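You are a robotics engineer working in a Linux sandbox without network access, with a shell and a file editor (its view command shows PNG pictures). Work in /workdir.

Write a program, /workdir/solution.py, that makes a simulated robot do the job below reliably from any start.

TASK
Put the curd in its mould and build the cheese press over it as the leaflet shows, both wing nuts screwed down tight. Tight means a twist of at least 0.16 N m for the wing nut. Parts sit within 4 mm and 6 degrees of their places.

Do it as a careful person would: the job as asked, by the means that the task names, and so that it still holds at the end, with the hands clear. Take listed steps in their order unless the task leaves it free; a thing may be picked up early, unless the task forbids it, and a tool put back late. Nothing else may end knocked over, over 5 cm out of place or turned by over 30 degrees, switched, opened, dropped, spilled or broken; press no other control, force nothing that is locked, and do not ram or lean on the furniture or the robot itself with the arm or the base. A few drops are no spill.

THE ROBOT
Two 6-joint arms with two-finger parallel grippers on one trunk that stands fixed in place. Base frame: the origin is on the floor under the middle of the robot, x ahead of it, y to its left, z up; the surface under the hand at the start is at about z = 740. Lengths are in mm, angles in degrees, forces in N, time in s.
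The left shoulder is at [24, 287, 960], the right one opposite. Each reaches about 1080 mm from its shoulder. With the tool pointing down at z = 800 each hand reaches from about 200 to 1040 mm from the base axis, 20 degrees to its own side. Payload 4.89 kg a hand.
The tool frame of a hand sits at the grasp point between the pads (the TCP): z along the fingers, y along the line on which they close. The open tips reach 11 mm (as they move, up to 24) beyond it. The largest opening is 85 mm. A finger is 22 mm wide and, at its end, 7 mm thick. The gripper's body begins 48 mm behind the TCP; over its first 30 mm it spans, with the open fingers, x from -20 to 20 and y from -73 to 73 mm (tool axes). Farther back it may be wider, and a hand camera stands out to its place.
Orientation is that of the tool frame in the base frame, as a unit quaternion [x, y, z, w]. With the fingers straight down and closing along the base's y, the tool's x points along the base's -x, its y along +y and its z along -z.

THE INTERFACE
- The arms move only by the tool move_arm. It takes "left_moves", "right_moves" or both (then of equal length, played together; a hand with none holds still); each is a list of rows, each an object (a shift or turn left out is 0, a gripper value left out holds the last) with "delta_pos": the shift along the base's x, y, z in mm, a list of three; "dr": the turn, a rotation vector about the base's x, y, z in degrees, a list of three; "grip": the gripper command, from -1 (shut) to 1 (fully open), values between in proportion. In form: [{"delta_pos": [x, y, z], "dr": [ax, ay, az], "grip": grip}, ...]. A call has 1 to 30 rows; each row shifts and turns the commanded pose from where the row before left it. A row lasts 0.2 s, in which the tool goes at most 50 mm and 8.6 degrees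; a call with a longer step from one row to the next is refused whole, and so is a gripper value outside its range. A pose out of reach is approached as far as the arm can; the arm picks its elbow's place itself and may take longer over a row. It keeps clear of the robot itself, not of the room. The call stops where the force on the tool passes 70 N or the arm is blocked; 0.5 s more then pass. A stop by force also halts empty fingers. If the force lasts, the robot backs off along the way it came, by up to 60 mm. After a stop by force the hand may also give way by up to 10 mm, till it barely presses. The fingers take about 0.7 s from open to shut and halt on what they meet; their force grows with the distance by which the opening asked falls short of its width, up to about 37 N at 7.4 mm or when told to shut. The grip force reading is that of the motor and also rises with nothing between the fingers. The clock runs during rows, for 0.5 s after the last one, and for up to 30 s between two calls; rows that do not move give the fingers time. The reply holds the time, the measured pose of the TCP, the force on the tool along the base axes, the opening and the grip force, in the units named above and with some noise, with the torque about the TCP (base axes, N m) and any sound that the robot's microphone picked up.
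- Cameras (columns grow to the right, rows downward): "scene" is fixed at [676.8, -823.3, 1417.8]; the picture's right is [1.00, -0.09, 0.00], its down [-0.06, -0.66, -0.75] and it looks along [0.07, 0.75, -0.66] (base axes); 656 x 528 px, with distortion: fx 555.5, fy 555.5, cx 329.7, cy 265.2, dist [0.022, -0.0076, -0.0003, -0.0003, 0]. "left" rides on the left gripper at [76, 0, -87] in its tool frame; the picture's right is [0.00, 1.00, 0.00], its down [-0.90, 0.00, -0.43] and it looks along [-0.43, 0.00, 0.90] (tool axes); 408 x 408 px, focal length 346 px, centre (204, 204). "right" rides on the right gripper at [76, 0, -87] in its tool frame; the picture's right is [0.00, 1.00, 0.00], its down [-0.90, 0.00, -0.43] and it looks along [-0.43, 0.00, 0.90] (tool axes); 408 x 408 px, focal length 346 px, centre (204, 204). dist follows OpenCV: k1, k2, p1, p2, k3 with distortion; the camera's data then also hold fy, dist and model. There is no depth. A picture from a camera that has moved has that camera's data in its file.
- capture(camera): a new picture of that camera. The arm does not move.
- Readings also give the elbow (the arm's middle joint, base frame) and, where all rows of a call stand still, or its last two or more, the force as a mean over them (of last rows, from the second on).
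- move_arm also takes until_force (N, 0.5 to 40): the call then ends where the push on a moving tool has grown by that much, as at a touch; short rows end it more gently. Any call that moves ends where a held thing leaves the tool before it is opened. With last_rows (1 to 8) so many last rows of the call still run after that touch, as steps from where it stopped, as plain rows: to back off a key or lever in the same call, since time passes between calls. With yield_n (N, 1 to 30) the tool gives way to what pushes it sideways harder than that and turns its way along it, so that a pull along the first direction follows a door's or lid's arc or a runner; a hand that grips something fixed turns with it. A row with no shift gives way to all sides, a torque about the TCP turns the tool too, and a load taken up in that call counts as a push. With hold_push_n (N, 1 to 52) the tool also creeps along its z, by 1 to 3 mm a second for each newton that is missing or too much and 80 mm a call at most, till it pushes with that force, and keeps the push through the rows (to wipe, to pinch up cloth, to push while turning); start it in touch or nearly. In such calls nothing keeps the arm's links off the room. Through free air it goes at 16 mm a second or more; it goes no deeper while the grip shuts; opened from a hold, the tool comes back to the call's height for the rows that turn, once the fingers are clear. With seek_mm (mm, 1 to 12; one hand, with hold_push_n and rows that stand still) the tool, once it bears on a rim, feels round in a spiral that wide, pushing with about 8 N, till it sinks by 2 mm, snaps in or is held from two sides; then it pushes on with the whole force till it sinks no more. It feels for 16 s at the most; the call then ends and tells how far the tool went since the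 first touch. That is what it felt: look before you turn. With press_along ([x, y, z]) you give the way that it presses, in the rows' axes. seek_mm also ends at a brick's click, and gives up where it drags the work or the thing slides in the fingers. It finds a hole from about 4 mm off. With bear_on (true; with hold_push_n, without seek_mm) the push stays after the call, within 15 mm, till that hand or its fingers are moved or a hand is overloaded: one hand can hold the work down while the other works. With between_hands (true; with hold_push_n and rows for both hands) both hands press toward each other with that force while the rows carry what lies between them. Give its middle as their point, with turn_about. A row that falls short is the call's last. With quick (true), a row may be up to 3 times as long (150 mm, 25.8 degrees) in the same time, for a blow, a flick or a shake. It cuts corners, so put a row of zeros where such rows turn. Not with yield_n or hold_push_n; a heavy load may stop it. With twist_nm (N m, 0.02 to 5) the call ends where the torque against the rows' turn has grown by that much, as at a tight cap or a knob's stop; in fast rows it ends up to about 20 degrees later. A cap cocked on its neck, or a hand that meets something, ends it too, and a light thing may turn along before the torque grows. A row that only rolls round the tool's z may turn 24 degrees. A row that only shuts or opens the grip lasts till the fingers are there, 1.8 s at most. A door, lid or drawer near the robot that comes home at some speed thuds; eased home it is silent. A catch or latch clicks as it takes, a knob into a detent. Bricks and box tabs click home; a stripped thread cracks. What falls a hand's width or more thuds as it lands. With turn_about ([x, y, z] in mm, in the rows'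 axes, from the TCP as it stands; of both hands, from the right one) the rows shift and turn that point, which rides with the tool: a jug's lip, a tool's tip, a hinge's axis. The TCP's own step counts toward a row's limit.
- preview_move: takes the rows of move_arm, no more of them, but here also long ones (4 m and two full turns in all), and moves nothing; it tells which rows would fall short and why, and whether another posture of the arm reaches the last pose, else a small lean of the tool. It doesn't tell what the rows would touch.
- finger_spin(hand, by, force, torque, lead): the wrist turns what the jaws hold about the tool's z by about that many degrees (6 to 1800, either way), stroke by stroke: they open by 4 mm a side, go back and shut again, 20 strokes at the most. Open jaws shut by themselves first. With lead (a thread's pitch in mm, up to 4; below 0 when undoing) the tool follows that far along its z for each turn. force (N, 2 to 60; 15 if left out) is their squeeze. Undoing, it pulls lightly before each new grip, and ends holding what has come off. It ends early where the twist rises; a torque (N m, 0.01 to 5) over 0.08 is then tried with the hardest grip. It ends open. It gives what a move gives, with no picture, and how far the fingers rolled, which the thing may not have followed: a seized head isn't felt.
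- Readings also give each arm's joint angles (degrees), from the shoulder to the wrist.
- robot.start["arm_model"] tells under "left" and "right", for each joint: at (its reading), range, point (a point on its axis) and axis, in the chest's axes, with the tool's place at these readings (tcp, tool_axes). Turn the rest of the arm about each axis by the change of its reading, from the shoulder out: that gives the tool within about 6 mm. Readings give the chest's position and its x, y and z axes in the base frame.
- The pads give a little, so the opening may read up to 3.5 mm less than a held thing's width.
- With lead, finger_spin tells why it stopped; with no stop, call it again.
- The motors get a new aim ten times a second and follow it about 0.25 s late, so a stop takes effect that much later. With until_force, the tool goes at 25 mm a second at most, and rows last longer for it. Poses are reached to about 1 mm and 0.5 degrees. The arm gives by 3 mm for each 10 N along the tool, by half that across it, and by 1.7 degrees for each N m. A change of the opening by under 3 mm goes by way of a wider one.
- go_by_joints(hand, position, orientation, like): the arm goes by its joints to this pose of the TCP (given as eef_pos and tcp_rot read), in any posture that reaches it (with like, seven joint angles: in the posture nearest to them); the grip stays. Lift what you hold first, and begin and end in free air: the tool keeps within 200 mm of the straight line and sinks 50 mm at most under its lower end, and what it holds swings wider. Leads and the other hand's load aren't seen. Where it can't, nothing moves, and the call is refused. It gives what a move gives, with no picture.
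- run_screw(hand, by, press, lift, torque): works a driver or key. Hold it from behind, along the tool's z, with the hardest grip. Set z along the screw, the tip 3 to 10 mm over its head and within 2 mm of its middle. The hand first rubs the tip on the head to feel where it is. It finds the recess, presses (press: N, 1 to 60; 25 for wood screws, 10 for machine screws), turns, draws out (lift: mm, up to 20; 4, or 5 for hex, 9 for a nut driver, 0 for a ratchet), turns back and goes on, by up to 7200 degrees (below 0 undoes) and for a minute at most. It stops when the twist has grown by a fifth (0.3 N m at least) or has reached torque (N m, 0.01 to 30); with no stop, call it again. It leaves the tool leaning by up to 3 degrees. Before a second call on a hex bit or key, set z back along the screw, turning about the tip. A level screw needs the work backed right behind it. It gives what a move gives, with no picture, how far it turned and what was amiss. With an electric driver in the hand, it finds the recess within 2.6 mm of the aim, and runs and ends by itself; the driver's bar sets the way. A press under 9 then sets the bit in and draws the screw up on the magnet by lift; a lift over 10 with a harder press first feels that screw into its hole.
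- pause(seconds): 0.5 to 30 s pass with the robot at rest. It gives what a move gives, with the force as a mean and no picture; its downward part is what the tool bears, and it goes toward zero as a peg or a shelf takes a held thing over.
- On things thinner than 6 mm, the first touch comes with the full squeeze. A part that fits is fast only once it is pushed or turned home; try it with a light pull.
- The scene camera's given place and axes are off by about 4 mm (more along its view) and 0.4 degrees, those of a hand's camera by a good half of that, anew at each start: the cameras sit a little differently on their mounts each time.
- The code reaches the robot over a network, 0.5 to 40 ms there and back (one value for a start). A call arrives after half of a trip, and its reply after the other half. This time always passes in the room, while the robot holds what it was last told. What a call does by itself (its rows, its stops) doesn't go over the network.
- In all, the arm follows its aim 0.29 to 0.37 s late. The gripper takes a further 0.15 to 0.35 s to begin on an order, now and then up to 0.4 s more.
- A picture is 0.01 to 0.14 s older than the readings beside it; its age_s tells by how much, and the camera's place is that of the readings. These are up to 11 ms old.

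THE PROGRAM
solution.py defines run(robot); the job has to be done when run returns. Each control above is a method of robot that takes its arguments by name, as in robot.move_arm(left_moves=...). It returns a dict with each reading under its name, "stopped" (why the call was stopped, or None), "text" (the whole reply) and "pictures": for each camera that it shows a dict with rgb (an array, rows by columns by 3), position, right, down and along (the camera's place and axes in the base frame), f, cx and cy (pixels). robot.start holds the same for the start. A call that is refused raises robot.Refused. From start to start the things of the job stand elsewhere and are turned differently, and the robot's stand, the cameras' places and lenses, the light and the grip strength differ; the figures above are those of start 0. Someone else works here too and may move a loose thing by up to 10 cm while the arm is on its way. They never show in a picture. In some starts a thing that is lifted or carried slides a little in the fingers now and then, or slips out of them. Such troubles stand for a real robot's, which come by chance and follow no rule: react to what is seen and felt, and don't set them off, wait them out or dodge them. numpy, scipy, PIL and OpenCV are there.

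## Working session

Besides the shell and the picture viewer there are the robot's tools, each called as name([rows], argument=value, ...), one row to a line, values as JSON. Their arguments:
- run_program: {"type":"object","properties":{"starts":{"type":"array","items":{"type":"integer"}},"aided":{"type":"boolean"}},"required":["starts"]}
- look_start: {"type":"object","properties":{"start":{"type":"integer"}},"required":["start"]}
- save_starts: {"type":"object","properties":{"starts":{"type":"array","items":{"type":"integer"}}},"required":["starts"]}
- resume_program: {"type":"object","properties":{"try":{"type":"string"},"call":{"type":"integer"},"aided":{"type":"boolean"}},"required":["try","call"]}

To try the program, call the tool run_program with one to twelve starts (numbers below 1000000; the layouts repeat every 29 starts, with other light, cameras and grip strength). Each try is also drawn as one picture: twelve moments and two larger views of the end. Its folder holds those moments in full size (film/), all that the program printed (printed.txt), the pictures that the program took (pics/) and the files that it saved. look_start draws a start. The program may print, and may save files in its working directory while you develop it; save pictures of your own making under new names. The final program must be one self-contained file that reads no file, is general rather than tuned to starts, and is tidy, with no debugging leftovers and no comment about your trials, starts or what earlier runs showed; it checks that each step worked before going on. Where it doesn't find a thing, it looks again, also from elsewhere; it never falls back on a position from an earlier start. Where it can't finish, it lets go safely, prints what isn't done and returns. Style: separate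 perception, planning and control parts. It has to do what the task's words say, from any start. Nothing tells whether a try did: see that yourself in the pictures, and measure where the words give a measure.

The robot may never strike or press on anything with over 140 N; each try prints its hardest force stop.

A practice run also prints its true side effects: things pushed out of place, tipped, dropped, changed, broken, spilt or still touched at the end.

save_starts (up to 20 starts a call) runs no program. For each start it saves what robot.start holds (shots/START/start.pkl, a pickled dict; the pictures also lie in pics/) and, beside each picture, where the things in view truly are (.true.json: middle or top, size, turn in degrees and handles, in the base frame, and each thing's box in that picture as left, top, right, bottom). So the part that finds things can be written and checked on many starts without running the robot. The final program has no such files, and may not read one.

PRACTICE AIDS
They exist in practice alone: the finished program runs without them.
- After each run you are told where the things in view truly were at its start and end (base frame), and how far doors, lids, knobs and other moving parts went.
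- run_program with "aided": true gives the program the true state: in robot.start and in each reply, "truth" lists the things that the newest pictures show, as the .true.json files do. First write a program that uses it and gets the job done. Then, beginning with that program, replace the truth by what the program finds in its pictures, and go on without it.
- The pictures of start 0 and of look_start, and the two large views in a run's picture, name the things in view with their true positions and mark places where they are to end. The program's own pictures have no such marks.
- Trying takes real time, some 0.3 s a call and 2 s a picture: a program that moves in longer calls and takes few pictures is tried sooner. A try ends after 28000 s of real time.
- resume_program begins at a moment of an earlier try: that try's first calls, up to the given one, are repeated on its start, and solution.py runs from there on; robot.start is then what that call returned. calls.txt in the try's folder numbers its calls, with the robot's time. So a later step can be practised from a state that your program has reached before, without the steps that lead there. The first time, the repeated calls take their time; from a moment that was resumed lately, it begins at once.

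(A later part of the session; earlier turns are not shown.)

```bash
cd /workdir && wc -l src/*.py && cat mk.sh && cat src/f_job.py
```

```text
   177 src/a_head.py
   167 src/b_cat.py
   265 src/c_see.py
   316 src/c_tfind.py
   482 src/d_plan.py
    43 src/devarm.py
    68 src/devtail.py
   123 src/e_arm.py
   593 src/f_job.py
    92 src/kin.py
    77 src/t1.py
    19 src/t2.py
    40 src/t3.py
    34 src/t4.py
    25 src/t5.py
  2521 total
#!/bin/bash
# mk.sh [dev] : assembles solution.py
cd /workdir && cat src/[a-f]_*.py > solution.py && { [ "$1" = dev ] && cat src/devtail.py >> solution.py; python3 -c "import ast;ast.parse(open('solution.py').read())" && wc -l solution.py; }


SURVEY = [(545, 150), (790, 150), (790, 430), (545, 430)]  # the right arm mirrors these
SURVEY_HEIGHT = 1070.0
SNUG, TIGHT = 0.12, 0.25  # N m: where a nut begins to bear, and half as much again as is asked
BEYOND_DOUBT = 0.58  # the grade at which a search ends
TRIES = 9


class Job:
    """Finds the parts and builds the press, mending what goes wrong on the way."""

    def __init__(self, robot):
        self.arms = {arm.link: arm for arm in (Arm(robot, "left"), Arm(robot, "right"))}
        self.seats = leaflet()
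        self.bench = None
        self.missing = []
        self.tight = []
        self.setbacks = 0

    def do(self):
        self.survey()
        self.persist(self.bring_base_within_reach)
        for seat in self.seats:
            self.persist(self.build_up_to, seat)
            print(f"The {seat.kind.name} is in its place.")
        self.persist(self.tighten)

    def persist(self, step, *arguments):
        """Repeats a step till it tells that it is done, setting things right after each mishap."""
        self.setbacks = 0
        for _ in range(TRIES):
            try:
                self.recover()
                if step(*arguments):
                    return
            except Mishap as mishap:
                print(f"{mishap}.")
                self.setbacks += 1
        raise Stuck("a step has failed too often")

    def recover(self):
        """Empties the hands and finds whatever is no longer where it was."""
        self.empty_hands()
        while self.missing:
            thing = self.missing[0]
            if thing in self.bench.things:
                self.bench.things.remove(thing)
            self.update(thing, self.find_again(thing))
            self.bench.things.append(self.missing.pop(0))

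    def empty_hands(self):
        for arm in self.arms.values():
            if arm.load:
                arm.pause()
                self.miss(arm.load, *self.unfastened)
                if arm.opening < 1.5 or arm.feel(shifted(arm.tool, 25 * UP), STRONG):
                    self.let_go(arm, arm.grasp.opening)
                    continue
                as_held = replace(arm.grasp, start=arm.load.pose)
                goal = plan_rest(self.bench, arm.load, as_held, arm.link)
                self.set_down(arm, arm.grasp.start if goal is None else goal)

    def miss(self, *things):
        self.missing += [thing for thing in things if thing not in self.missing]

    def lose(self, thing, why):
        """Notes that a thing has to be looked for, and gives the mishap to raise."""
        self.miss(thing)
        return Mishap(f"The {thing.kind.name} {why}")

    @property
    def base(self):
        return self.bench.all_of(BASE)[0]

    @property
    def mould(self):
        return self.bench.all_of(MOULD)[0]

    @property
    def built(self):
        return [seat.part for seat in self.seats if seat.part]

    @property
    def next_seat(self):
        return next(seat for seat in self.seats if not seat.part)

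    @property
    def unfastened(self):
        """What a knock could still shift: the pan, then the mould till a bar is on."""
        return [] if any(part.kind is BAR for part in self.built) else self.built[:2][-1:]

    @property
    def loose(self):
        return [thing for thing in self.bench.things
                if thing.kind in GRIPS and thing.kind is not BASE and thing not in self.built]

    @property
    def sure(self):
        """The grade from which a sighting is believed; less is asked after each setback."""
        return max(0.35, 0.5 - 0.03 * self.setbacks)

    # Getting about

    def travel(self, arm, goal, opening=None):
        for other in self.arms.values():
            if other is not arm:
                self.park(other)
        self.go(arm, goal, opening)

    def go(self, arm, goal, opening):
        floor = TABLE + (45 if arm.load else 100) + 10 * self.setbacks
        if self.bench and self.bench.all_of(BASE):
            route = plan_route(self.bench, arm.link, arm.tool, goal,
                               max(arm.opening, opening or 0), floor, arm.load)
        else:
            route = plan_high_route(arm.link, arm.tool, goal)
        arm.follow(route, opening)

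    def park(self, arm):
        spot_aside = pose(down(0), (450, 480 * arm.link.side, SURVEY_HEIGHT))
        if np.abs(arm.tool - spot_aside).max() > 20:
            self.go(arm, spot_aside, None)

    # Finding things

    def views_from(self, arm, tools):
        views = []
        for tool in tools:
            self.travel(arm, arm.link.drawn_in(tool), WIDE_OPEN)
            views.append(arm.look())
        return views

    def sweep(self, number):
        """Pictures of the whole table; each further sweep takes them from other places."""
        turn, dx, dy = [(0, 0, 20), (70, -50, 70), (-70, 40, -70)][number]
        views = []
        for link, arm in self.arms.items():
            views += self.views_from(arm, [
                pose(down(turn), (x + dx, link.side * y + dy, SURVEY_HEIGHT)) for x, y in SURVEY])
        return views

    def survey(self):
        """Makes the map of the bench, and fits the cameras' mounts to the things on it."""
        wanted = {kind: 1 for kind in (BASE, BOARD, SAUCER, PAN, MOULD, CURD, FOLLOWER, PUSHER)}
        wanted.update({BAR: 2, WASHER: 2})
        views = self.sweep(0)
        for arm in self.arms.values():
            own = [view for view in views if view.camera is arm.camera]
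            arm.camera.learn_colour(own)
            find_pads(own[0])
        bench = self.bench = Bench(views)
        bench.enter_standing(wanted, views)
        for number in (1, 2):
            if any(len(bench.all_of(kind)) < wanted[kind] for kind in wanted if kind is not WASHER):
                views += self.sweep(number)
                bench.enter_standing(wanted, views)
        if not bench.all_of(BASE):
            raise Stuck("the base is nowhere to be seen")
        bench.enter_fixtures(views)
        near = []
        for link, arm in self.arms.items():
            near += self.views_from(arm, plan_calibration(link, self.base))
        cameras = [arm.camera for arm in self.arms.values()]
        fit([thing for thing in bench.things if thing.kind is not PEG], views + near, RESTING,
            bench.things, spans=(5, 4, 3, 3, 2, 2), cameras=cameras)
        for kind in dict.fromkeys(seat.kind for seat in self.seats):
            while len(bench.all_of(kind)) < sum(seat.kind is kind for seat in self.seats):
                bench.things.append(self.search(kind, views=views))

    def inspect(self, guess, known=()):
        """The thing near a guess, other than the known ones, as seen from several sides."""
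        plans = {link: plan_views(self.bench, link, guess) for link in self.arms}
        link = min(plans, key=lambda way: apart(way.shoulder, guess.middle) - 300 * len(plans[way]))
        if not plans[link]:
            return Thing(guess.kind, guess.pose)
        views = self.views_from(self.arms[link], plans[link])
        return recognise(guess, [view.without(known) for view in views], self.bench.things)

    def look_around(self, point):
        link = min(self.arms, key=lambda link: apart(link.shoulder, point))
        return self.views_from(self.arms[link], plan_lookouts(self.bench, link, point))

    def lookouts(self, near, views):
        """Sets of pictures to search in: those at hand, around a point, and of the whole table."""
        if views:
            yield views
        if near is not None:
            yield self.look_around(near)
        for number in range(3):
            yield self.sweep(number)

    def search(self, kind, near=None, views=None):
        """A thing of this kind that the map doesn't hold yet."""
        finds, false_leads = [], []
        for pictures in self.lookouts(near, views):
            guesses = [guess for guess in self.bench.fresh_guesses(kind, pictures)
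                       if all(apart(guess.middle, lead.middle) > 15 for lead in false_leads)]
            for guess in guesses[:3]:
                thing = self.inspect(guess, self.bench.all_of(kind))
                if thing.quality < 0.25 or not self.bench.admits(thing):
                    false_leads.append(guess)
                elif thing.quality > BEYOND_DOUBT:
                    return thing
                else:
                    finds.append(thing)
        if not finds or best_of(finds).quality < self.sure - 0.05:
            raise Stuck(f"a {kind.name} is nowhere to be seen")
        return best_of(finds)

    def find_again(self, thing):
        """Looks where the thing is likeliest to be, then all around."""
        if thing in self.built:
            seen = self.inspect(thing)
            if seen.quality > 0.25 or thing is not self.built[-1]:
                return seen if seen.quality > self.sure - 0.1 else thing
        elif thing.kind is BASE:
            seen = relocate(thing, self.built, self.look_around(thing.middle), self.bench.things)
            if seen.quality > self.sure - 0.1:
                return seen
        elif thing.kind is self.next_seat.kind:
            in_seat = Thing(thing.kind, self.target(self.next_seat))
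            seen = self.inspect(in_seat) if apart(thing.middle, in_seat.middle) < 20 else in_seat
            if seen.quality > self.sure and self.is_seated(seen, self.next_seat):
                return seen
        return self.search(thing.kind, thing.middle)

    def update(self, thing, seen):
        """Takes over a thing's new pose; what is built on the base goes along with it."""
        if thing.kind is BASE:
            ends = [seen.pose, seen.pose @ pose(spin(UP, 180))]
            seen.pose = max(ends, key=lambda end: end[:3, 0] @ thing.pose[:3, 0])
            for part in self.built:
                part.pose = seen.pose @ inverse(thing.pose) @ part.pose
        thing.pose, thing.quality = seen.pose, seen.quality

    def confirm(self, thing, view):
        """Whether the view shows the thing about where it should be. Its pose is corrected
        as far as the difference is more than a view of this grade could err by."""
        seen = refit(thing, [view], self.bench.things)
        moved = apart(seen.corners, thing.corners).max()
        if seen.quality < (0.25 - 0.05 * self.setbacks if moved < 3.5 else self.sure):
            return False
        share = np.clip((moved - 4 * (1 - seen.quality)) / 1.5, 0, 1)
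        self.update(thing, replace(seen, pose=towards(thing.pose, seen.pose, share)))
        return True

    # Handling things

    def reach_round(self, arm, tool):
        """Brings the open fingers in from where they stand ready; tells whether they got there."""
        arm.settle(backed(tool, APPROACH), 0.9)
        touched = arm.feel(backed(tool, 2), 5)
        return not touched or np.linalg.norm(arm.tool[:3, 3] - tool[:3, 3]) < 4

    def pinch(self, thing, grasp):
        """Closes a hand on the thing, looking twice on the way in that it is still there."""
        arm, alike = self.arms[grasp.link], inverse(thing.pose) @ grasp.start

        def tool():
            return thing.pose @ alike @ grasp.hold

        self.bench.failed_grasps.append(tool())
        self.travel(arm, backed(tool(), APPROACH), grasp.opening)
        if not self.confirm(thing, arm.look()):
            raise self.lose(thing, "is no longer where it was")
        if not (self.reach_round(arm, tool()) and self.confirm(thing, arm.look())):
            arm.back_off()
            raise self.lose(thing, "is not between the fingers")
        arm.settle(tool(), 0.7)
        miss = place(inverse(arm.tool), tool()[:3, 3])
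        arm.close_on(grasp.width)
        if not arm.is_pinching(grasp.width):
            self.let_go(arm, grasp.opening)
            raise self.lose(thing, "did not sit right in the fingers")
        self.bench.failed_grasps.pop()
        grasp.hold = grasp.hold @ pose(position=-miss * [1, 0, 1] * (thing.kind is not PAN))
        return arm

    def pick_up(self, thing, grasp):
        arm = self.pinch(thing, grasp)
        arm.load, arm.grasp = thing, grasp
        if arm.feel(plan_lift(self.bench, thing, grasp, arm.tool), STRONG):
            raise Mishap(f"The {thing.kind.name} does not come away")
        return arm

    def let_go(self, arm, opening):
        arm.open_to(opening)
        arm.back_off()

    def check_hold(self, arm, view):
        """Whether the view shows how the load sits in the fingers, which corrects the grasp."""
        seen = refit_held(arm.load, view, self.bench.things)
        if seen.quality > self.sure - 0.1:
            arm.load.pose, arm.grasp.hold = seen.pose, inverse(seen.pose) @ arm.tool
        return arm.load.pose is seen.pose

    def sink(self, arm, level, force):
        """Takes the load straight to a level, and tells whether it has touched before that."""
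        return arm.feel(shifted(arm.tool, UP * (TABLE + level - arm.load.pose[2, 3])), force)

    def set_down(self, arm, goal):
        """Puts the load on the table, where it then has to be looked at afresh."""
        thing, grasp = arm.load, arm.grasp
        self.travel(arm, shifted(goal @ grasp.hold, 30 * UP))
        self.check_hold(arm, arm.look())
        arm.settle(shifted(goal @ grasp.hold, 25 * UP), 1.5)
        arm.feel(shifted(arm.tool, -30 * UP), LIGHT)
        self.miss(thing)
        self.let_go(arm, grasp.opening)
        seen = self.inspect_again(thing)
        if seen.quality > BEYOND_DOUBT:
            self.update(thing, seen)
            self.missing.remove(thing)

    def slide(self, thing, point):
        """Draws a thing along till it is over a point; tells whether a hand could get at it."""
        plan = plan_plain_grasp(self.bench, dict.fromkeys(self.arms, 0), thing)
        if plan is None:
            return False
        arm = self.pinch(thing, plan[1])
        shift = (point - thing.middle) * FLAT
        goal = shifted(arm.tool, shift)
        self.miss(thing)
        try:
            if not arm.feel(goal, 25):
                arm.settle(goal, 0.7)
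        finally:
            self.let_go(arm, plan[1].opening)
        thing.pose = shifted(thing.pose, shift)
        return True

    def inspect_again(self, thing):
        self.bench.things.remove(thing)
        try:
            return self.inspect(Thing(thing.kind, levelled(thing.pose, thing.middle)))
        finally:
            self.bench.things.append(thing)

    def lay_out(self, thing, avoided=()):
        """Moves a part to open table, handy for the arm that builds it in; tells if it could."""
        seat = next(seat for seat in self.seats if seat.kind is thing.kind and not seat.part)
        nearness = {link: apart(link.shoulder, self.base.middle) for link in self.arms}
        able = self.able(seat) or nearness
        plan = plan_laying_out(self.bench, self.arms, thing, min(able, key=able.get), avoided)
        if plan:
            self.set_down(self.pick_up(thing, plan[0]), plan[1])
        return bool(plan)

    # Building

    def bring_base_within_reach(self):
        """Draws the base nearer by one of its rods, if a hand can't get over the other."""
        base = self.base
        plan = plan_drag(self.bench, self.arms, base, self.loose)
        if plan is None:
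            raise Stuck("the base is out of reach")
        shift, in_the_way = plan
        if not shift.any():
            return True
        if in_the_way:
            if not any(self.lay_out(thing, sweep_of(base, shift)) for thing in in_the_way):
                raise self.lose(in_the_way[0], "is in the way of the base")
            return False
        if not self.slide(base, base.middle + shift):
            raise Stuck("the base is out of reach")
        return False

    def build_up_to(self, seat):
        """Does what the stack needs next, and tells whether this seat is filled by then."""
        if not seat.part:
            self.straighten()
            self.fill(self.next_seat)
        return bool(seat.part)

    def straighten(self):
        """Takes back a pan or an empty mould that is off its place; a full mould is slid back."""
        for part in self.unfastened:
            seat, off = self.seats[self.built.index(part)], apart(part.middle, self.base.middle)
            if part is self.built[-1]:
                seat.part = part if self.is_seated(part, seat) else None
            elif off > 2 + 0.3 * self.setbacks and self.slide(part, self.base.middle):
                raise Mishap(f"The mould was {off:.1f} mm off the middle")

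    def target(self, seat):
        """The part's pose in its seat, between the middles of the base and what centres it."""
        centre = next((part for part in self.built if part.kind is seat.centred_on), self.base)
        x, y, _ = place((centre.pose + self.base.pose) / 2, (seat.x, 0, 0))
        return pose(self.base.pose[:3, :3], (x, y, TABLE + seat.level))

    def able(self, seat):
        ignored = self.built + self.bench.all_of(seat.kind)
        return builders(self.bench, self.arms, seat, self.target(seat), ignored)

    def fetch(self, seat):
        """Picks up a part as it is built in and gives the arm, or moves one to allow for that."""
        able, loose = self.able(seat), self.loose
        if not able:
            raise Stuck(f"no hand can reach the place of the {seat.kind.name}")
        parts = [part for part in loose if part.kind is seat.kind]
        plans = {part: plan_plain_grasp(self.bench, able, part) for part in parts}
        parts.sort(key=lambda part: (plans[part] or [100])[0] + 20 * len(burdens(part, loose)))
        part = parts[0]
        movers = burdens(part, loose)
        if not plans[part]:
            near = [other for other in loose if other not in parts and other.gap(part, 40) < 40]
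            movers += parts + near
        if any(self.lay_out(mover) for mover in movers):
            return None
        if not plans[part]:
            raise self.lose(part, "lies where no hand can take it")
        return self.pick_up(part, plans[part][1])

    def fill(self, seat):
        """Brings a part to its seat, unless one has to be moved out of the way first."""
        for part in self.loose:
            if part.kind is seat.kind is not NUT and self.is_seated(part, seat):
                seat.part = part  # it has dropped into its place
                return
        arm = self.fetch(seat)
        if arm is None:
            return
        part = arm.load
        if not any(self.put_on(arm, seat) for _ in range(4)):
            raise Mishap(f"The {seat.kind.name} would not go into its place")
        if seat.kind is NUT:
            seat.part = part
            self.screw(arm, seat, 6, 15)
        else:
            self.let_go(arm, arm.grasp.width + 10)
            self.check_seated(arm, part, seat)
            seat.part = part

    def put_on(self, arm, seat):
        """One go at bringing the load from above into its seat; tells whether it is there."""
        part, grasp = arm.load, arm.grasp
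        ignored = self.built + [part]
        seating = seatings(self.bench, arm.link, seat, self.target(seat), grasp.hold, ignored)
        if seating is None:
            raise Mishap(f"The {seat.kind.name} sits badly in the fingers")

        def tool_at(level):
            goal = self.target(seat) @ pose(spin(UP, seating[1]))
            return shifted(goal @ grasp.hold, UP * (level - seat.level))

        self.travel(arm, tool_at(seat.entry + 24))
        view = arm.look()
        if not self.check_hold(arm, view):
            raise Mishap(f"The {seat.kind.name} has shifted in the fingers")
        if not self.confirm(self.base, view):
            raise self.lose(self.base, "is no longer where it was")
        if seat.centred_on is MOULD:
            self.confirm(self.mould, view)
        if not arm.feel(tool_at(seat.entry + 3), LIGHT):
            arm.settle(tool_at(seat.entry + 3), 0.35 if seat.on_rod else 0.6)
            if self.start_nut(arm, seat) if seat.kind is NUT else self.lower(arm, seat, tool_at):
                return True
        if self.sink(arm, seat.entry + 15, STRONG):
            raise Mishap(f"The {seat.kind.name} is jammed")
        return False

    def lower(self, arm, seat, tool_at):
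        """Lets the load down past its entry, and tells whether it has got as far as it should."""
        level = max(seat.level, seat.tips_above - lowest(arm.grasp.hold, arm.grasp.width))
        if seat.on_rod:
            if self.sink(arm, seat.entry - 9, LIGHT):
                arm.seek()
        elif not self.sink(arm, level + 4, LIGHT):
            arm.settle(tool_at(level + 4), 0.5)
        rests = level == seat.level and not seat.x
        self.sink(arm, level - 3 * rests + 0.5, FIRM if seat.on_rod else LIGHT)
        if arm.load.pose[2, 3] - TABLE > level + 2.5:
            self.check_hold(arm, arm.look())
        return arm.load.pose[2, 3] - TABLE < level + 2.5

    def is_seated(self, part, seat):
        off = part.pose[:3, 3] - self.target(seat)[:3, 3]
        level = part.tilt < (1.5 if part.kind is PAN else 5)
        return level and apart(off, (0, 0)) < 3 and -6 < off[2] < 3 + 4 * bool(seat.x)

    def check_seated(self, arm, part, seat):
        """Makes sure by eye that the part sits in its place."""
        view = arm.look()
        self.confirm(self.base, view)
        if part.kind is CURD:
            self.confirm(self.mould, view)
        part.pose = pose(levelled(part.pose, part.middle)[:3, :3], self.target(seat)[:3, 3])
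        if part.kind is CURD and shows_top(part, view):
            return
        seen = refit(part, [view], self.bench.things)
        self.update(part, seen)
        if seen.quality > (0.7 if part.kind is PAN else 0.4) and self.is_seated(part, seat):
            return
        seen = self.inspect_again(part)
        if seen.quality < 0.3:
            raise self.lose(part, "is not to be seen in its place")
        self.update(part, seen)
        if not self.is_seated(part, seat):
            raise Mishap(f"The {part.kind.name} is off its place")

    def start_nut(self, arm, seat):
        """Turns the nut on the rod's tip, and tells by a light pull if the thread has caught."""
        self.sink(arm, seat.entry - 5, LIGHT)
        for _ in range(3):
            arm.roll(90, 16, hold_push_n=4)
        on_rod = arm.tool
        arm.play(rows_between(on_rod, shifted(on_rod, 2 * UP), 4))  # ends the push
        arm.feel(shifted(arm.tool, 5 * UP), LIGHT)
        if arm.tool[2, 3] > on_rod[2, 3] + 2.5:
            return False
        arm.play(rows_between(arm.tool, on_rod, 4))
        arm.load.pose = levelled(arm.load.pose, arm.load.pose[:3, 3])
        arm.load = None
        return True

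    def screw(self, arm, seat, strokes, step):
        """Cranks a nut round by its wings, half a turn a stroke, till it is tight at the latest."""
        nut, link = seat.part, arm.link
        try:
            for _ in range(strokes):
                start = plan_stroke(link, nut)
                arm.open_to(WINGS_CLEAR)
                arm.roll(link.turn_left(arm.tool) - link.turn_left(start), 23)
                arm.settle(start, 0.7)
                arm.open_to(CRANK_OPENING)
                snug = arm.roll(link.turn_left(arm.tool), step, twist_nm=SNUG)
                tight = snug and self.bear_on(arm)
                turn = max(0, link.turn_left(start) - link.turn_left(arm.tool) - CRANK_LAG)
                sink = min(PITCH * turn / 360, nut.pose[2, 3] - TABLE - seat.level)
                nut.pose = nut.pose @ pose(spin(UP, -turn), -sink * UP)
                if turn > 20:
                    self.tight.clear()
                if tight:
                    self.tight.append(seat)
                    return
        finally:
            self.let_go(arm, WINGS_CLEAR)

    def bear_on(self, arm):
        """Turns the nut on by small steps, and tells whether it comes to hold the full twist."""
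        for _ in range(16):
            twist = arm.mean_twist() if arm.twist > TIGHT else arm.twist
            if twist > TIGHT:
                print(f"A wing nut holds against {twist:.2f} N m.")
                return True
            arm.roll(min(1.5, arm.link.turn_left(arm.tool)), 2)
        if arm.mean_twist() > SNUG and arm.link.turn_left(arm.tool) > 3:
            raise Mishap("The press gives way to the twist")
        return False

    def tighten(self):
        """Turns the two nuts in turn, so that the bars stay level, till neither gives any more."""
        nuts = [seat for seat in self.seats if seat.kind is NUT]
        for seat in nuts * 5:
            if seat not in self.tight:
                self.screw(self.reach_nut(seat), seat, 4, 4)
        return len(self.tight) == len(nuts)

    def reach_nut(self, seat):
        """Brings open fingers round a nut that is on its rod, and gives their arm."""
        nut = seat.part
        link = plan_cranking_arm(self.bench, self.arms, nut, self.built)
        if link is None:
            raise Stuck("no hand can reach a wing nut")
        arm = self.arms[link]
        self.travel(arm, backed(plan_stroke(link, nut), APPROACH), WINGS_CLEAR)
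        if not self.confirm(self.base, arm.look()):
            raise self.lose(self.base, "is no longer where it was")
        nut.pose = shifted(nut.pose, (self.target(seat) - nut.pose)[:3, 3] * FLAT)
        if not self.reach_round(arm, pose(arm.tool[:3, :3], place(nut.pose, CRANK_HOLD[:3, 3]))):
            arm.back_off()
            raise Mishap("The fingers have met the wing nut")
        return arm

    def finish(self):
        """Takes the hands clear, and tells what is left undone."""
        for step in [self.empty_hands] + [partial(self.park, arm) for arm in self.arms.values()]:
            try:
                step()
            except (Mishap, Stuck) as trouble:
                print(f"While clearing the hands: {trouble}.")
        undone = [f"fitting a {seat.kind.name}" for seat in self.seats if not seat.part]
        undone += ["tightening a wing nut"] * (2 - len(self.tight))
        print("Not done: " + ", ".join(undone) + "." if undone else "The press is built and tight.")


def run(robot):
    job = Job(robot)
    try:
        job.do()
    except (Mishap, Stuck, robot.Refused) as reason:
        print(f"The job has to stop: {reason}.")
    job.finish()
```

```bash
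cd /workdir && cat src/d_plan.py
```

```text
# ------------------------------------------------------------------------------------------------
# Planning
# ------------------------------------------------------------------------------------------------

APPROACH = 45.0  # from how far back the hand comes straight in


class Linkage:
    """The geometry of one arm, in the posture that it starts in."""
    UPPER, FORE, OFFSET, WRIST, TOOL, GIRTH = 425.0, 392.0, 134.0, 100.0, 242.0, 66.0
    LOW = np.array([-165, -90, 10, -60, 15, -166.0])
    HIGH = np.array([165, 108, 158, 268, 165, 166.0])

    def __init__(self, shoulder):
        self.shoulder, self.side = shoulder, np.sign(shoulder[1])

    def joints(self, T):
        """The six joint angles for a pose of the tool; the elbow is straight if it is too far."""
        x, z = T[:3, 0], T[:3, 2]
        wrist = T[:3, 3] - self.TOOL * z - self.shoulder
        reach = np.sqrt(max(wrist[:2] @ wrist[:2] - self.OFFSET ** 2, 1))
        swivel = bearing(wrist) + np.degrees(np.arctan2(self.side * self.OFFSET, reach))
        ahead, aside = heading(swivel), heading(swivel + 90)
        dip = np.arctan2(-z[2], z @ ahead)
        link = np.sin(dip) * ahead + np.cos(dip) * UP
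        out, up = reach - self.WRIST * np.sin(dip), wrist[2] - self.WRIST * np.cos(dip)
        excess = out ** 2 + up ** 2 - self.UPPER ** 2 - self.FORE ** 2
        elbow = np.arccos(np.clip(excess / (2 * self.UPPER * self.FORE), -1, 1))
        lift = np.arctan2(out, up) - np.arctan2(self.FORE * np.sin(elbow),
                                                self.UPPER + self.FORE * np.cos(elbow))
        swing = np.arccos(np.clip(-self.side * (z @ aside), -1, 1))
        roll = np.arctan2(self.side * (np.cross(link, x) @ z), -link @ x)
        angles = np.degrees([lift, elbow, lift + elbow + np.pi / 2 - dip, swing, roll])
        return np.array([-self.side * swivel, *angles])

    def reaches(self, T):
        q = self.joints(T)
        return bool(np.all((q > self.LOW) & (q < self.HIGH)))

    def turn_left(self, T):
        """How far the wrist can still turn clockwise."""
        return self.side * self.joints(T)[5] + self.HIGH[5]

    def drawn_in(self, T):
        """The pose itself, or one as much nearer to the shoulder as it takes to reach it."""
        for _ in range(100):
            if self.joints(T)[2] > self.LOW[2]:
                break
            T = shifted(T, 4 * unit((self.shoulder - T[:3, 3]) * FLAT))
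        return T

    def _axes(self, q):
        ahead, aside = heading(-self.side * q[0]), heading(90 - self.side * q[0])
        slopes = np.radians([q[1], q[1] + q[2], q[1] + q[2] - q[3] + 90, q[1] + q[2] - q[3] + 180])
        return -self.side * aside, np.outer(np.sin(slopes), ahead) + np.outer(np.cos(slopes), UP)

    def attitude(self, q):
        inward, (_, _, link, forward) = self._axes(q)
        z = np.sin(np.radians(q[4])) * forward + np.cos(np.radians(q[4])) * inward
        x = spin(-self.side * z, q[5]) @ -link
        return np.stack([x, np.cross(z, x), z], axis=1)

    def spine(self, T):
        """Points along the middle of the forearm and the wrist."""
        inward, (upper, fore, link, _) = self._axes(self.joints(T))
        legs = [self.shoulder + self.UPPER * upper, self.FORE * fore, self.OFFSET * inward,
                self.WRIST * link]
        bends = np.cumsum(legs, axis=0)
        return np.concatenate([np.linspace(a, b, 12) for a, b in zip(bends, bends[1:])])


@dataclass(eq=False)
class Grip:
    """A place to pinch a part: its y is the closing line, its z the plain way in; depth is how
    far the finger tips best go past it."""
    frame: np.ndarray
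    width: float
    depth: float


def grip(at, width, depth, attitude=down(0)):
    return Grip(pose(attitude, at), width, depth)


# The first grip of each kind is the one to build with; the others serve to lay it out afresh.
GRIPS = {
    BASE: [grip((ROD_X, 0, 200), 8, 14)],
    PAN: [grip((0, 47.3, 16), 4, 8, spin(X, -26.5) @ down(0))],
    MOULD: [grip((0, 0, 60), 69, 18)],
    CURD: [grip((0, 0, 43), 57, 10)],
    FOLLOWER: [grip((0, 0, 24), 14, 9), grip((0, 0, 6), 59, 6)],
    PUSHER: [grip((0, 0, 23), 46, 12)],
    BAR: [grip((-8, 0, 9), 32, 7), grip((50, 0, 9), 32, 7), grip((-50, 0, 9), 32, 7)],
    SPRING: [grip((0, 0, 18), 17.5, 10)],
    WASHER: [grip((0, 0, 3), 25, 4)],
    NUT: [grip((0, 0, 7), 16, 5.5), grip((0, 0, 18), 42, 8, down(90)), grip((16, 0, 17), 3.6, 4)],
}

# A nut on its rod isn't squeezed, for an off-centre grip would rock the press. The pads stand
# loosely beside the hub, and their edges take the wings along after a lag.
CRANK_HOLD, CRANK_OPENING, CRANK_LAG = pose(down(0), (0, 0, 27)), 21.0, 37.0
WINGS_CLEAR = 54.0  # the opening at which the hand turns freely round the wings


@dataclass(eq=False)
class Grasp:
    """start is the part's pose, one of those that look alike; hold is the tool's pose in it."""
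    link: Linkage
    start: np.ndarray
    hold: np.ndarray
    width: float
    opening: float


def cheapest(options, extra_cost):
    """Of (cost, option) pairs, the one that is cheapest with its extra cost added, or None."""
    best = None
    for cost, option in sorted(options, key=lambda pair: pair[0]):
        if best and cost >= best[0]:
            break
        cost += extra_cost(option)
        if cost < (best[0] if best else np.inf):
            best = cost, option
    return best


def lowest(tool, opening):
    return (hand(round(opening)).solid.corners @ tool[2, :3]).min() + tool[2, 3]


def gaps(bench, link, tool, opening, ignored=(), load=None, limit=12.0):
    """The air that the arm, the hand and its load leave to each obstacle, up to a limit."""
    movers = [Thing(hand(round(opening)), tool)] + ([load] if load else [])
    spine = link.spine(tool)

    def air(thing):
        rough = np.linalg.norm(spine - thing.middle, axis=1).min() - thing.kind.solid.radius
        to_spine = rough if rough > link.GIRTH + limit else cdist(spine, thing.points).min()
        return min(to_spine - link.GIRTH, *(mover.gap(thing, limit) for mover in movers))

    found = [air(thing) for thing in bench.things if thing not in ignored]
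    found += [bench.room_at(np.concatenate([mover.corners for mover in movers])).min(),
              bench.room_at(spine).min() - link.GIRTH, spine[:, 2].min() - link.GIRTH - TABLE - 15]
    return np.minimum(found, limit)


def is_open_above(bench, link, tool, opening, ignored):
    """Whether the hand can rise from this pose, as straight up as the arm's reach allows."""
    top = link.drawn_in(shifted(tool, 230 * UP))
    return all(gaps(bench, link, towards(tool, top, share), opening, ignored, limit=1).min() > 0.8
               for share in np.arange(0.07, 0.7, 0.1))


def crowding(bench, link, tool, width, opening, ignored):
    """What it costs to come in to this pose open and to close there; infinite if it can't be."""
    if not (link.reaches(tool) and link.reaches(backed(tool, APPROACH))):
        return np.inf
    least = np.inf
    for back, wide in ((0, opening), (0, width), (APPROACH / 2, opening), (APPROACH, opening)):
        least = np.minimum(least, gaps(bench, link, backed(tool, back), wide, ignored))
        if least.min() < 0.8:
            return np.inf
    if not is_open_above(bench, link, backed(tool, APPROACH), opening, ignored):
        return np.inf
    q = link.joints(tool)
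    return 9 * np.sum((1 - least / 12) ** 3) + abs(q[5]) / 120 + max(0, 30 - q[2]) / 20


def holds(thing, ground, plain):
    """The (cost, start, hold, width) of ways to pinch a thing; plain ones serve for building."""
    kind = thing.kind
    ends = [thing.pose, thing.flipped] if kind.reversible and thing.tilt > 45 else [thing.pose]
    starts = [end @ pose(spin(UP, yaw)) for end in ends
              for yaw in range(0, 360, 15 if kind.round else 180)]
    leans = [(roll, pose(spin(Y, pitch) @ spin(X, roll)))
             for pitch in ((0,) if plain else range(0, 360, 10))
             for roll in ((0,) if plain or kind.round else (0, -9, 9, -17, 17))]
    grips = enumerate(GRIPS[kind][:1] if plain else GRIPS[kind])
    for (rank, pinch), start, (roll, lean) in product(grips, starts, leans):
        frame = start @ pinch.frame @ lean
        slant, skew, steep = frame[2, :3] * [1, 1, -1]
        if steep < 0.5 or abs(skew) > 0.46:
            continue
        touches = place(start @ pinch.frame, np.outer([1, -1], Y) * pinch.width / 2)
        tip, height = tip_reach(pinch.width), touches[:, 2].min() - ground - 0.6
        aside = np.sign(slant) * max(0, 11 - height / (abs(slant) + steep)) * (abs(slant) > 0.15)
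        for shy, dodge in product((0, 2, 4, 6), (0,) if plain else (0, -6, 6)):
            tool = frame @ pose(position=(aside + dodge, 0, pinch.depth - tip))
            tool = backed(tool, shy + max(0, ground + 0.6 - lowest(tool, pinch.width)) / steep)
            cover = min(tip - place(inverse(tool), touches)[:, 2].max(), 11 - abs(aside + dodge))
            if cover > 0.6:
                cost = (np.degrees(np.arccos(min(steep, 1))) / 12 + abs(roll) / 5 + 1.5 * rank
                        + 0.7 * shy + 0.3 * abs(dodge) + 0.8 * max(0, 4 - cover))
                yield cost, start, inverse(start) @ tool, pinch.width


def rough_holds(thing, ground):
    """Holds from above across whatever comes between the pads; the thing may shift in them."""
    for yaw, dodge in product(range(0, 360, 15), (0, -6, 6)):
        frame = pose(down(yaw), thing.middle) @ pose(position=(dodge, 0, 0))
        points = place(inverse(frame) @ thing.pose, thing.kind.solid.points)
        across = points[np.abs(points[:, 0]) < 11, 1]
        width, depth = np.ptp(across), min(6, thing.middle[2] - ground - 1)
        if width < 72:
            tool = frame @ pose(position=(0, across.min() + width / 2, depth - tip_reach(width)))
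            yield 14 + 0.3 * abs(dodge) + width / 8, thing.pose, inverse(thing.pose) @ tool, width


def grasps(links, options):
    """Each way to pinch a thing with each arm, the fingers opened wide or just enough."""
    for (cost, start, hold, width), link, spare in product(options, links, (19, 10)):
        cost += 2.5 * (spare < 19) + apart(start[:3, 3], link.shoulder) / 400
        yield cost, Grasp(link, start, hold, width, min(width + spare, WIDE_OPEN))


def picking_cost(bench, thing, grasp):
    tool = grasp.start @ grasp.hold
    if lowest(tool, grasp.opening) < TABLE + 0.3 or not grasp.link.reaches(tool):
        return np.inf
    if thing.kind is not PAN and Thing(hand(round(grasp.width + 6)), tool).gap(thing, 3) < 0.3:
        return np.inf
    failures = sum(np.linalg.norm(tool[:3, 3] - failed[:3, 3]) < 6
                   and np.abs(tool - failed)[:3, :3].max() < 0.3 for failed in bench.failed_grasps)
    if failures > 1:
        return np.inf
    return 8 * failures + crowding(bench, grasp.link, tool, grasp.width, grasp.opening, [thing])


def seatings(bench, link, seat, target, hold, ignored):
    """The cost and the yaw with which this arm best brings a part to its seat, or None."""
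    width = GRIPS[seat.kind][0].width
    options = []
    for yaw in range(0, 360, 180 if seat.kind is BAR else 10):
        tool = target @ pose(spin(UP, yaw)) @ hold
        if link.reaches(shifted(tool, UP * (seat.entry - seat.level + 25))):
            options.append((abs(link.turn_left(tool) - 315) / 10 * (seat.kind is NUT), yaw))
    return cheapest(options, lambda yaw: crowding(
        bench, link, target @ pose(spin(UP, yaw)) @ hold, width, width + 10, ignored))


def builders(bench, links, seat, target, ignored):
    """The arms that can bring a part to this seat, each with what that costs."""
    pinch = GRIPS[seat.kind][0]
    hold = backed(pinch.frame, tip_reach(pinch.width) - pinch.depth)
    found = {link: seatings(bench, link, seat, target, hold, ignored) for link in links}
    return {link: best[0] for link, best in found.items() if best}


def plan_plain_grasp(bench, able, thing):
    """The cost and the grasp with which a thing can go straight to its seat, or None."""
    if thing.tilt > 0.5:
        return None
    options = grasps(able, holds(thing, bench.ground_under(thing), True))
    options = [(cost + able[grasp.link], grasp) for cost, grasp in options]
    return cheapest(options, lambda grasp: picking_cost(bench, thing, grasp))


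def plan_lift(bench, thing, grasp, tool):
    """Where to take a thing first: straight up, or out along the fingers from under the press."""
    if is_open_above(bench, grasp.link, tool, grasp.width, [thing]):
        return shifted(tool, 15 * UP)
    return backed(tool, APPROACH)


def plan_stroke(link, nut):
    """The pose astride a nut's wings that leaves the wrist most room to turn it."""
    tools = [nut.pose @ pose(spin(UP, yaw)) @ CRANK_HOLD for yaw in (0, 180)]
    return max(tools, key=lambda tool: link.turn_left(tool) * link.reaches(tool))


def plan_cranking_arm(bench, links, nut, ignored):
    """The arm that best reaches a nut on its rod, or None."""
    options = [(apart(nut.middle, link.shoulder) / 100, link) for link in links]
    best = cheapest(options, lambda link: crowding(
        bench, link, plan_stroke(link, nut), CRANK_OPENING, WINGS_CLEAR, ignored))


def burdens(thing, loose):
    """The smaller parts that lie on a thing or lean against it."""
    return [other for other in loose
            if other.kind.solid.radius < 0.7 * thing.kind.solid.radius and other.gap(thing, 3) < 3]


def laid_out(thing, start, hold, width, opening):
    """The most upright pose on the table that the hand can give a thing with this hold."""
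    for leaving in (0, 10, 20, 30, 45, 60, 75, 90, 180):
        rest = Thing(thing.kind, levelled(start, start[:3, 3], leaving))
        rest.pose = shifted(rest.pose, UP * (TABLE - rest.corners[:, 2].min()))
        tool = rest.pose @ hold
        if tool[2, 2] < -0.45 and min(lowest(tool, width), lowest(tool, opening)) > TABLE - 1.2:
            return rest
    return None


def free_places(bench, thing, links, avoided):
    """The (cost, point) of open places on the table that the arms reach with ease."""
    taken = (bench.room <= 0) | (bench.inland < 25)
    for other in [other for other in bench.things if other is not thing] + list(avoided):
        taken |= footprint(other.corners, taken.shape, AREA[0, 0])
    space = CELL * ndimage.distance_transform_edt(~taken) - thing.kind.solid.half[:2].min()
    cost = np.maximum(0, 75 - space) / 8 + apart(AREA, thing.middle) / 120
    for link in links:
        far = apart(AREA, link.shoulder)
        cost += np.maximum(0, np.abs(far - 640) - 170) / 25 + np.maximum(0, far - 885) / 3
    cost[space < 14] = np.inf
    for spacing in range(40, 100, 2):
        cell = np.unravel_index(np.argmin(cost), cost.shape)
        if np.isfinite(cost[cell]):
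            yield cost[cell], AREA[cell]
            cost[apart(AREA, AREA[cell]) < spacing] = np.inf


def plan_rest(bench, thing, grasp, builder, avoided=()):
    """A pose on open table, handy for the builder, that the grasp can give the thing, or None."""
    rest = laid_out(thing, grasp.start, grasp.hold, grasp.width, grasp.opening)
    if rest is None:
        return None
    options, handy_places = [], 0
    for cost, point in free_places(bench, thing, {grasp.link, builder}, avoided):
        handy = plan_plain_grasp(bench, {builder: 0}, Thing(thing.kind, pose(position=point)))
        moved = shifted(rest.pose, (point - rest.middle) * FLAT)
        options += [(cost + 25 * (not handy) + abs(yaw) / 150, turned(moved, spin(UP, yaw), point))
                    for yaw in range(-180, 180, 20)]
        handy_places += bool(handy)
        if handy_places == 8:
            break

    def extra_cost(goal):
        there, tool = Thing(thing.kind, goal), goal @ grasp.hold
        if not grasp.link.reaches(tool) or bench.at(bench.inland, there.corners).min() < 12:
            return np.inf
        air = min(there.gap(other, 30) for other in [*bench.things, *avoided] if other is not thing)
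        if min(air, bench.room_at(there.corners).min()) < 12:
            return np.inf
        crowded = crowding(bench, grasp.link, tool, grasp.width, grasp.opening, [thing])
        return (30 - air) / 6 + crowded

    best = cheapest(options, extra_cost)


def plan_laying_out(bench, links, thing, builder, avoided=()):
    """A grasp and a goal that leave the thing in the open and as upright as can be, or None."""
    options, ground = [], bench.ground_under(thing)
    for cost, start, hold, width in [*holds(thing, ground, False), *rough_holds(thing, ground)]:
        rest = laid_out(thing, start, hold, width, min(width + 19, WIDE_OPEN))
        if rest:
            lean = angle((rest.pose @ hold)[:3, 2], -UP)
            cost += lean / 25 + rest.tilt / 7 + 14 * (rest.tilt > 25)
            options.append((cost, start, hold, width))
    options = [(cost + 2 * (grasp.link is not builder), grasp)
               for cost, grasp in grasps(links, options)]
    for _ in range(6):
        best = cheapest(options, lambda grasp: picking_cost(bench, thing, grasp))
        if best is None:
            return None
        grasp = best[1]
        goal = plan_rest(bench, thing, grasp, builder, avoided)
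        if goal is not None:
            return grasp, goal
        options = [(cost, other) for cost, other in options if other.link is not grasp.link
                   or angle(other.hold[:3, 2], grasp.hold[:3, 2]) > 5]
    return None


def plan_views(bench, link, thing):
    """Up to three poses of the tool from which its camera sees the thing from well-spread sides."""
    options = []
    for yaw, lean, further in product(range(0, 360, 20), (0, 15, 30), (0, 60, 140)):
        attitude = down(yaw) @ spin(Y, -lean)
        sight = attitude @ MOUNT[:3, 2]
        eye = thing.middle - sight * (150 + thing.kind.solid.radius + further)
        tool = pose(attitude, eye - attitude @ MOUNT[:3, 3])
        if link.reaches(tool) and lowest(tool, WIDE_OPEN) > thing.corners[:, 2].max() + 38:
            options.append((lean / 8 + further / 30 + abs(link.joints(tool)[5]) / 60, tool))

    def extra_cost(tool):
        eye = (tool @ MOUNT)[:3, 3]
        top = thing.middle + UP * thing.kind.solid.half[2]
        hidden = any(other.kind.solid.hides(place(inverse(other.pose), [top]),
                                            place(inverse(other.pose), eye))[0]
                     for other in bench.things if other is not thing)
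        if gaps(bench, link, tool, WIDE_OPEN, limit=20).min() < 20:
            return np.inf
        return 8 * hidden

    chosen = []
    for _ in range(3):
        sights = [(tool @ MOUNT)[:3, 2] for tool in chosen]
        nearness = [max([0] + [40 - angle((tool @ MOUNT)[:3, 2], sight) for sight in sights])
                    for _, tool in options]
        best = cheapest([(cost + near / 3, tool) for (cost, tool), near in zip(options, nearness)
                         if near < 30], extra_cost)
        chosen += [best[1]] if best else []
    return sorted(chosen, key=lambda tool: link.joints(tool)[5])


def plan_calibration(link, base):
    """Poses over the base that turn the camera to three sides of it."""
    sides = [down(yaw - 20 * link.side) for yaw in (-110, 0, 110)]
    return [pose(side, base.middle * FLAT + back * side[:, 0] + UP * (TABLE + height))
            for side, back, height in zip(sides, (50, 30, 20), (300, 265, 265))]


def plan_lookouts(bench, link, point):
    """Poses from which the camera overlooks the table around a point, from three sides."""
    point = np.minimum(point, [np.inf, bench.wall - 240, np.inf])
    sides = [down(bearing(point - link.shoulder) + yaw) for yaw in (-60, 0, 60)]
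    return [pose(side, point * FLAT + 70 * side[:, 0] + UP * (TABLE + 290)) for side in sides]


def plan_high_route(link, start, goal):
    """A route above all that can stand on the table, for when the map isn't to be trusted."""
    height = max(start[2, 3], goal[2, 3], TABLE + 290)
    line = ground_track(link, start, goal)
    return [link.drawn_in(shifted(T, UP * height)) for T in line] + [goal]


def ground_track(link, start, goal):
    """Poses at no height on the straight way from start to goal, turned as the wrist turns best."""
    first, last = link.joints(start), link.joints(goal)
    turn = np.linalg.norm(turn_between(start[:3, :3], goal[:3, :3]))
    turn = max(turn, abs(last[5] - first[5]) - 30)
    count = int(max(apart(start[:3, 3], goal[:3, 3]) / 30, turn / 8)) + 2
    return [pose(link.attitude(q), at * FLAT) for q, at in
            zip(np.linspace(first, last, count), np.linspace(start[:3, 3], goal[:3, 3], count))]


def plan_route(bench, link, start, goal, opening, floor, load=None):
    """Poses that lead straight up, across no higher than the way demands, and down to the goal."""
    line = ground_track(link, start, goal)

    def is_clear(tool):
        carried = load and Thing(load.kind, tool @ inverse(start) @ load.pose)
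        if min(lowest(tool, opening), carried.corners[:, 2].min() if load else np.inf) < floor:
            return False
        return gaps(bench, link, tool, opening, [load], carried, 22).min() >= 22

    heights = []
    for T in line:
        height = max(min(start[2, 3], goal[2, 3]), heights[-1] - 30 if heights else start[2, 3])
        while height < TABLE + 380 and not is_clear(link.drawn_in(shifted(T, UP * height))):
            height += 10
        heights.append(height)
    heights[-1] = max(heights[-1], goal[2, 3])
    steps = np.abs(np.subtract.outer(*[np.arange(len(line))] * 2))
    heights = np.max(heights - 30 * np.maximum(steps - 1, 0), axis=1)
    return [link.drawn_in(shifted(T, UP * height)) for T, height in zip(line, heights)] + [goal]


def sweep_of(base, shift):
    return [Thing(BASE, shifted(base.pose, share * shift)) for share in (0.3, 0.65, 1)]


def plan_drag(bench, links, base, loose):
    """The least shift of the base that brings both rods within reach, and the parts in its way.
    Drawn by one rod it follows truly only along its length, so a sideways shift counts for more."""
    tops = place(base.pose, block((-ROD_X, 0, ROD_X), (0,), (ROD_TOP + 75,)))
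    shifts = [length * heading(way) for length in range(10, 160, 10) for way in range(0, 360, 15)]

    def within_reach(point):
        return any(link.reaches(pose(down(0), point)) for link in links)

    def in_the_way(shift):
        sweep = sweep_of(base, shift)
        return [thing for thing in bench.things if thing is not base and shift.any()
                and min(thing.gap(ghost, 20) for ghost in sweep) < min(20, thing.gap(base, 20) - 1)]

    def extra_cost(shift):
        there = Thing(BASE, shifted(base.pose, shift))
        fixed = [thing.gap(there, 20) for thing in in_the_way(shift) if thing not in loose]
        if shift.any() and min(fixed + [bench.at(bench.inland, there.corners).min()]) < 10:
            return np.inf
        return 30 * len(in_the_way(shift))

    options = [(np.linalg.norm(shift) + 2 * abs(shift @ base.pose[:3, 1]), shift)
               for shift in [np.zeros(3)] + shifts if all(map(within_reach, tops + shift))]
    best = cheapest(options, extra_cost)
    return best and (best[1], in_the_way(best[1]))
```

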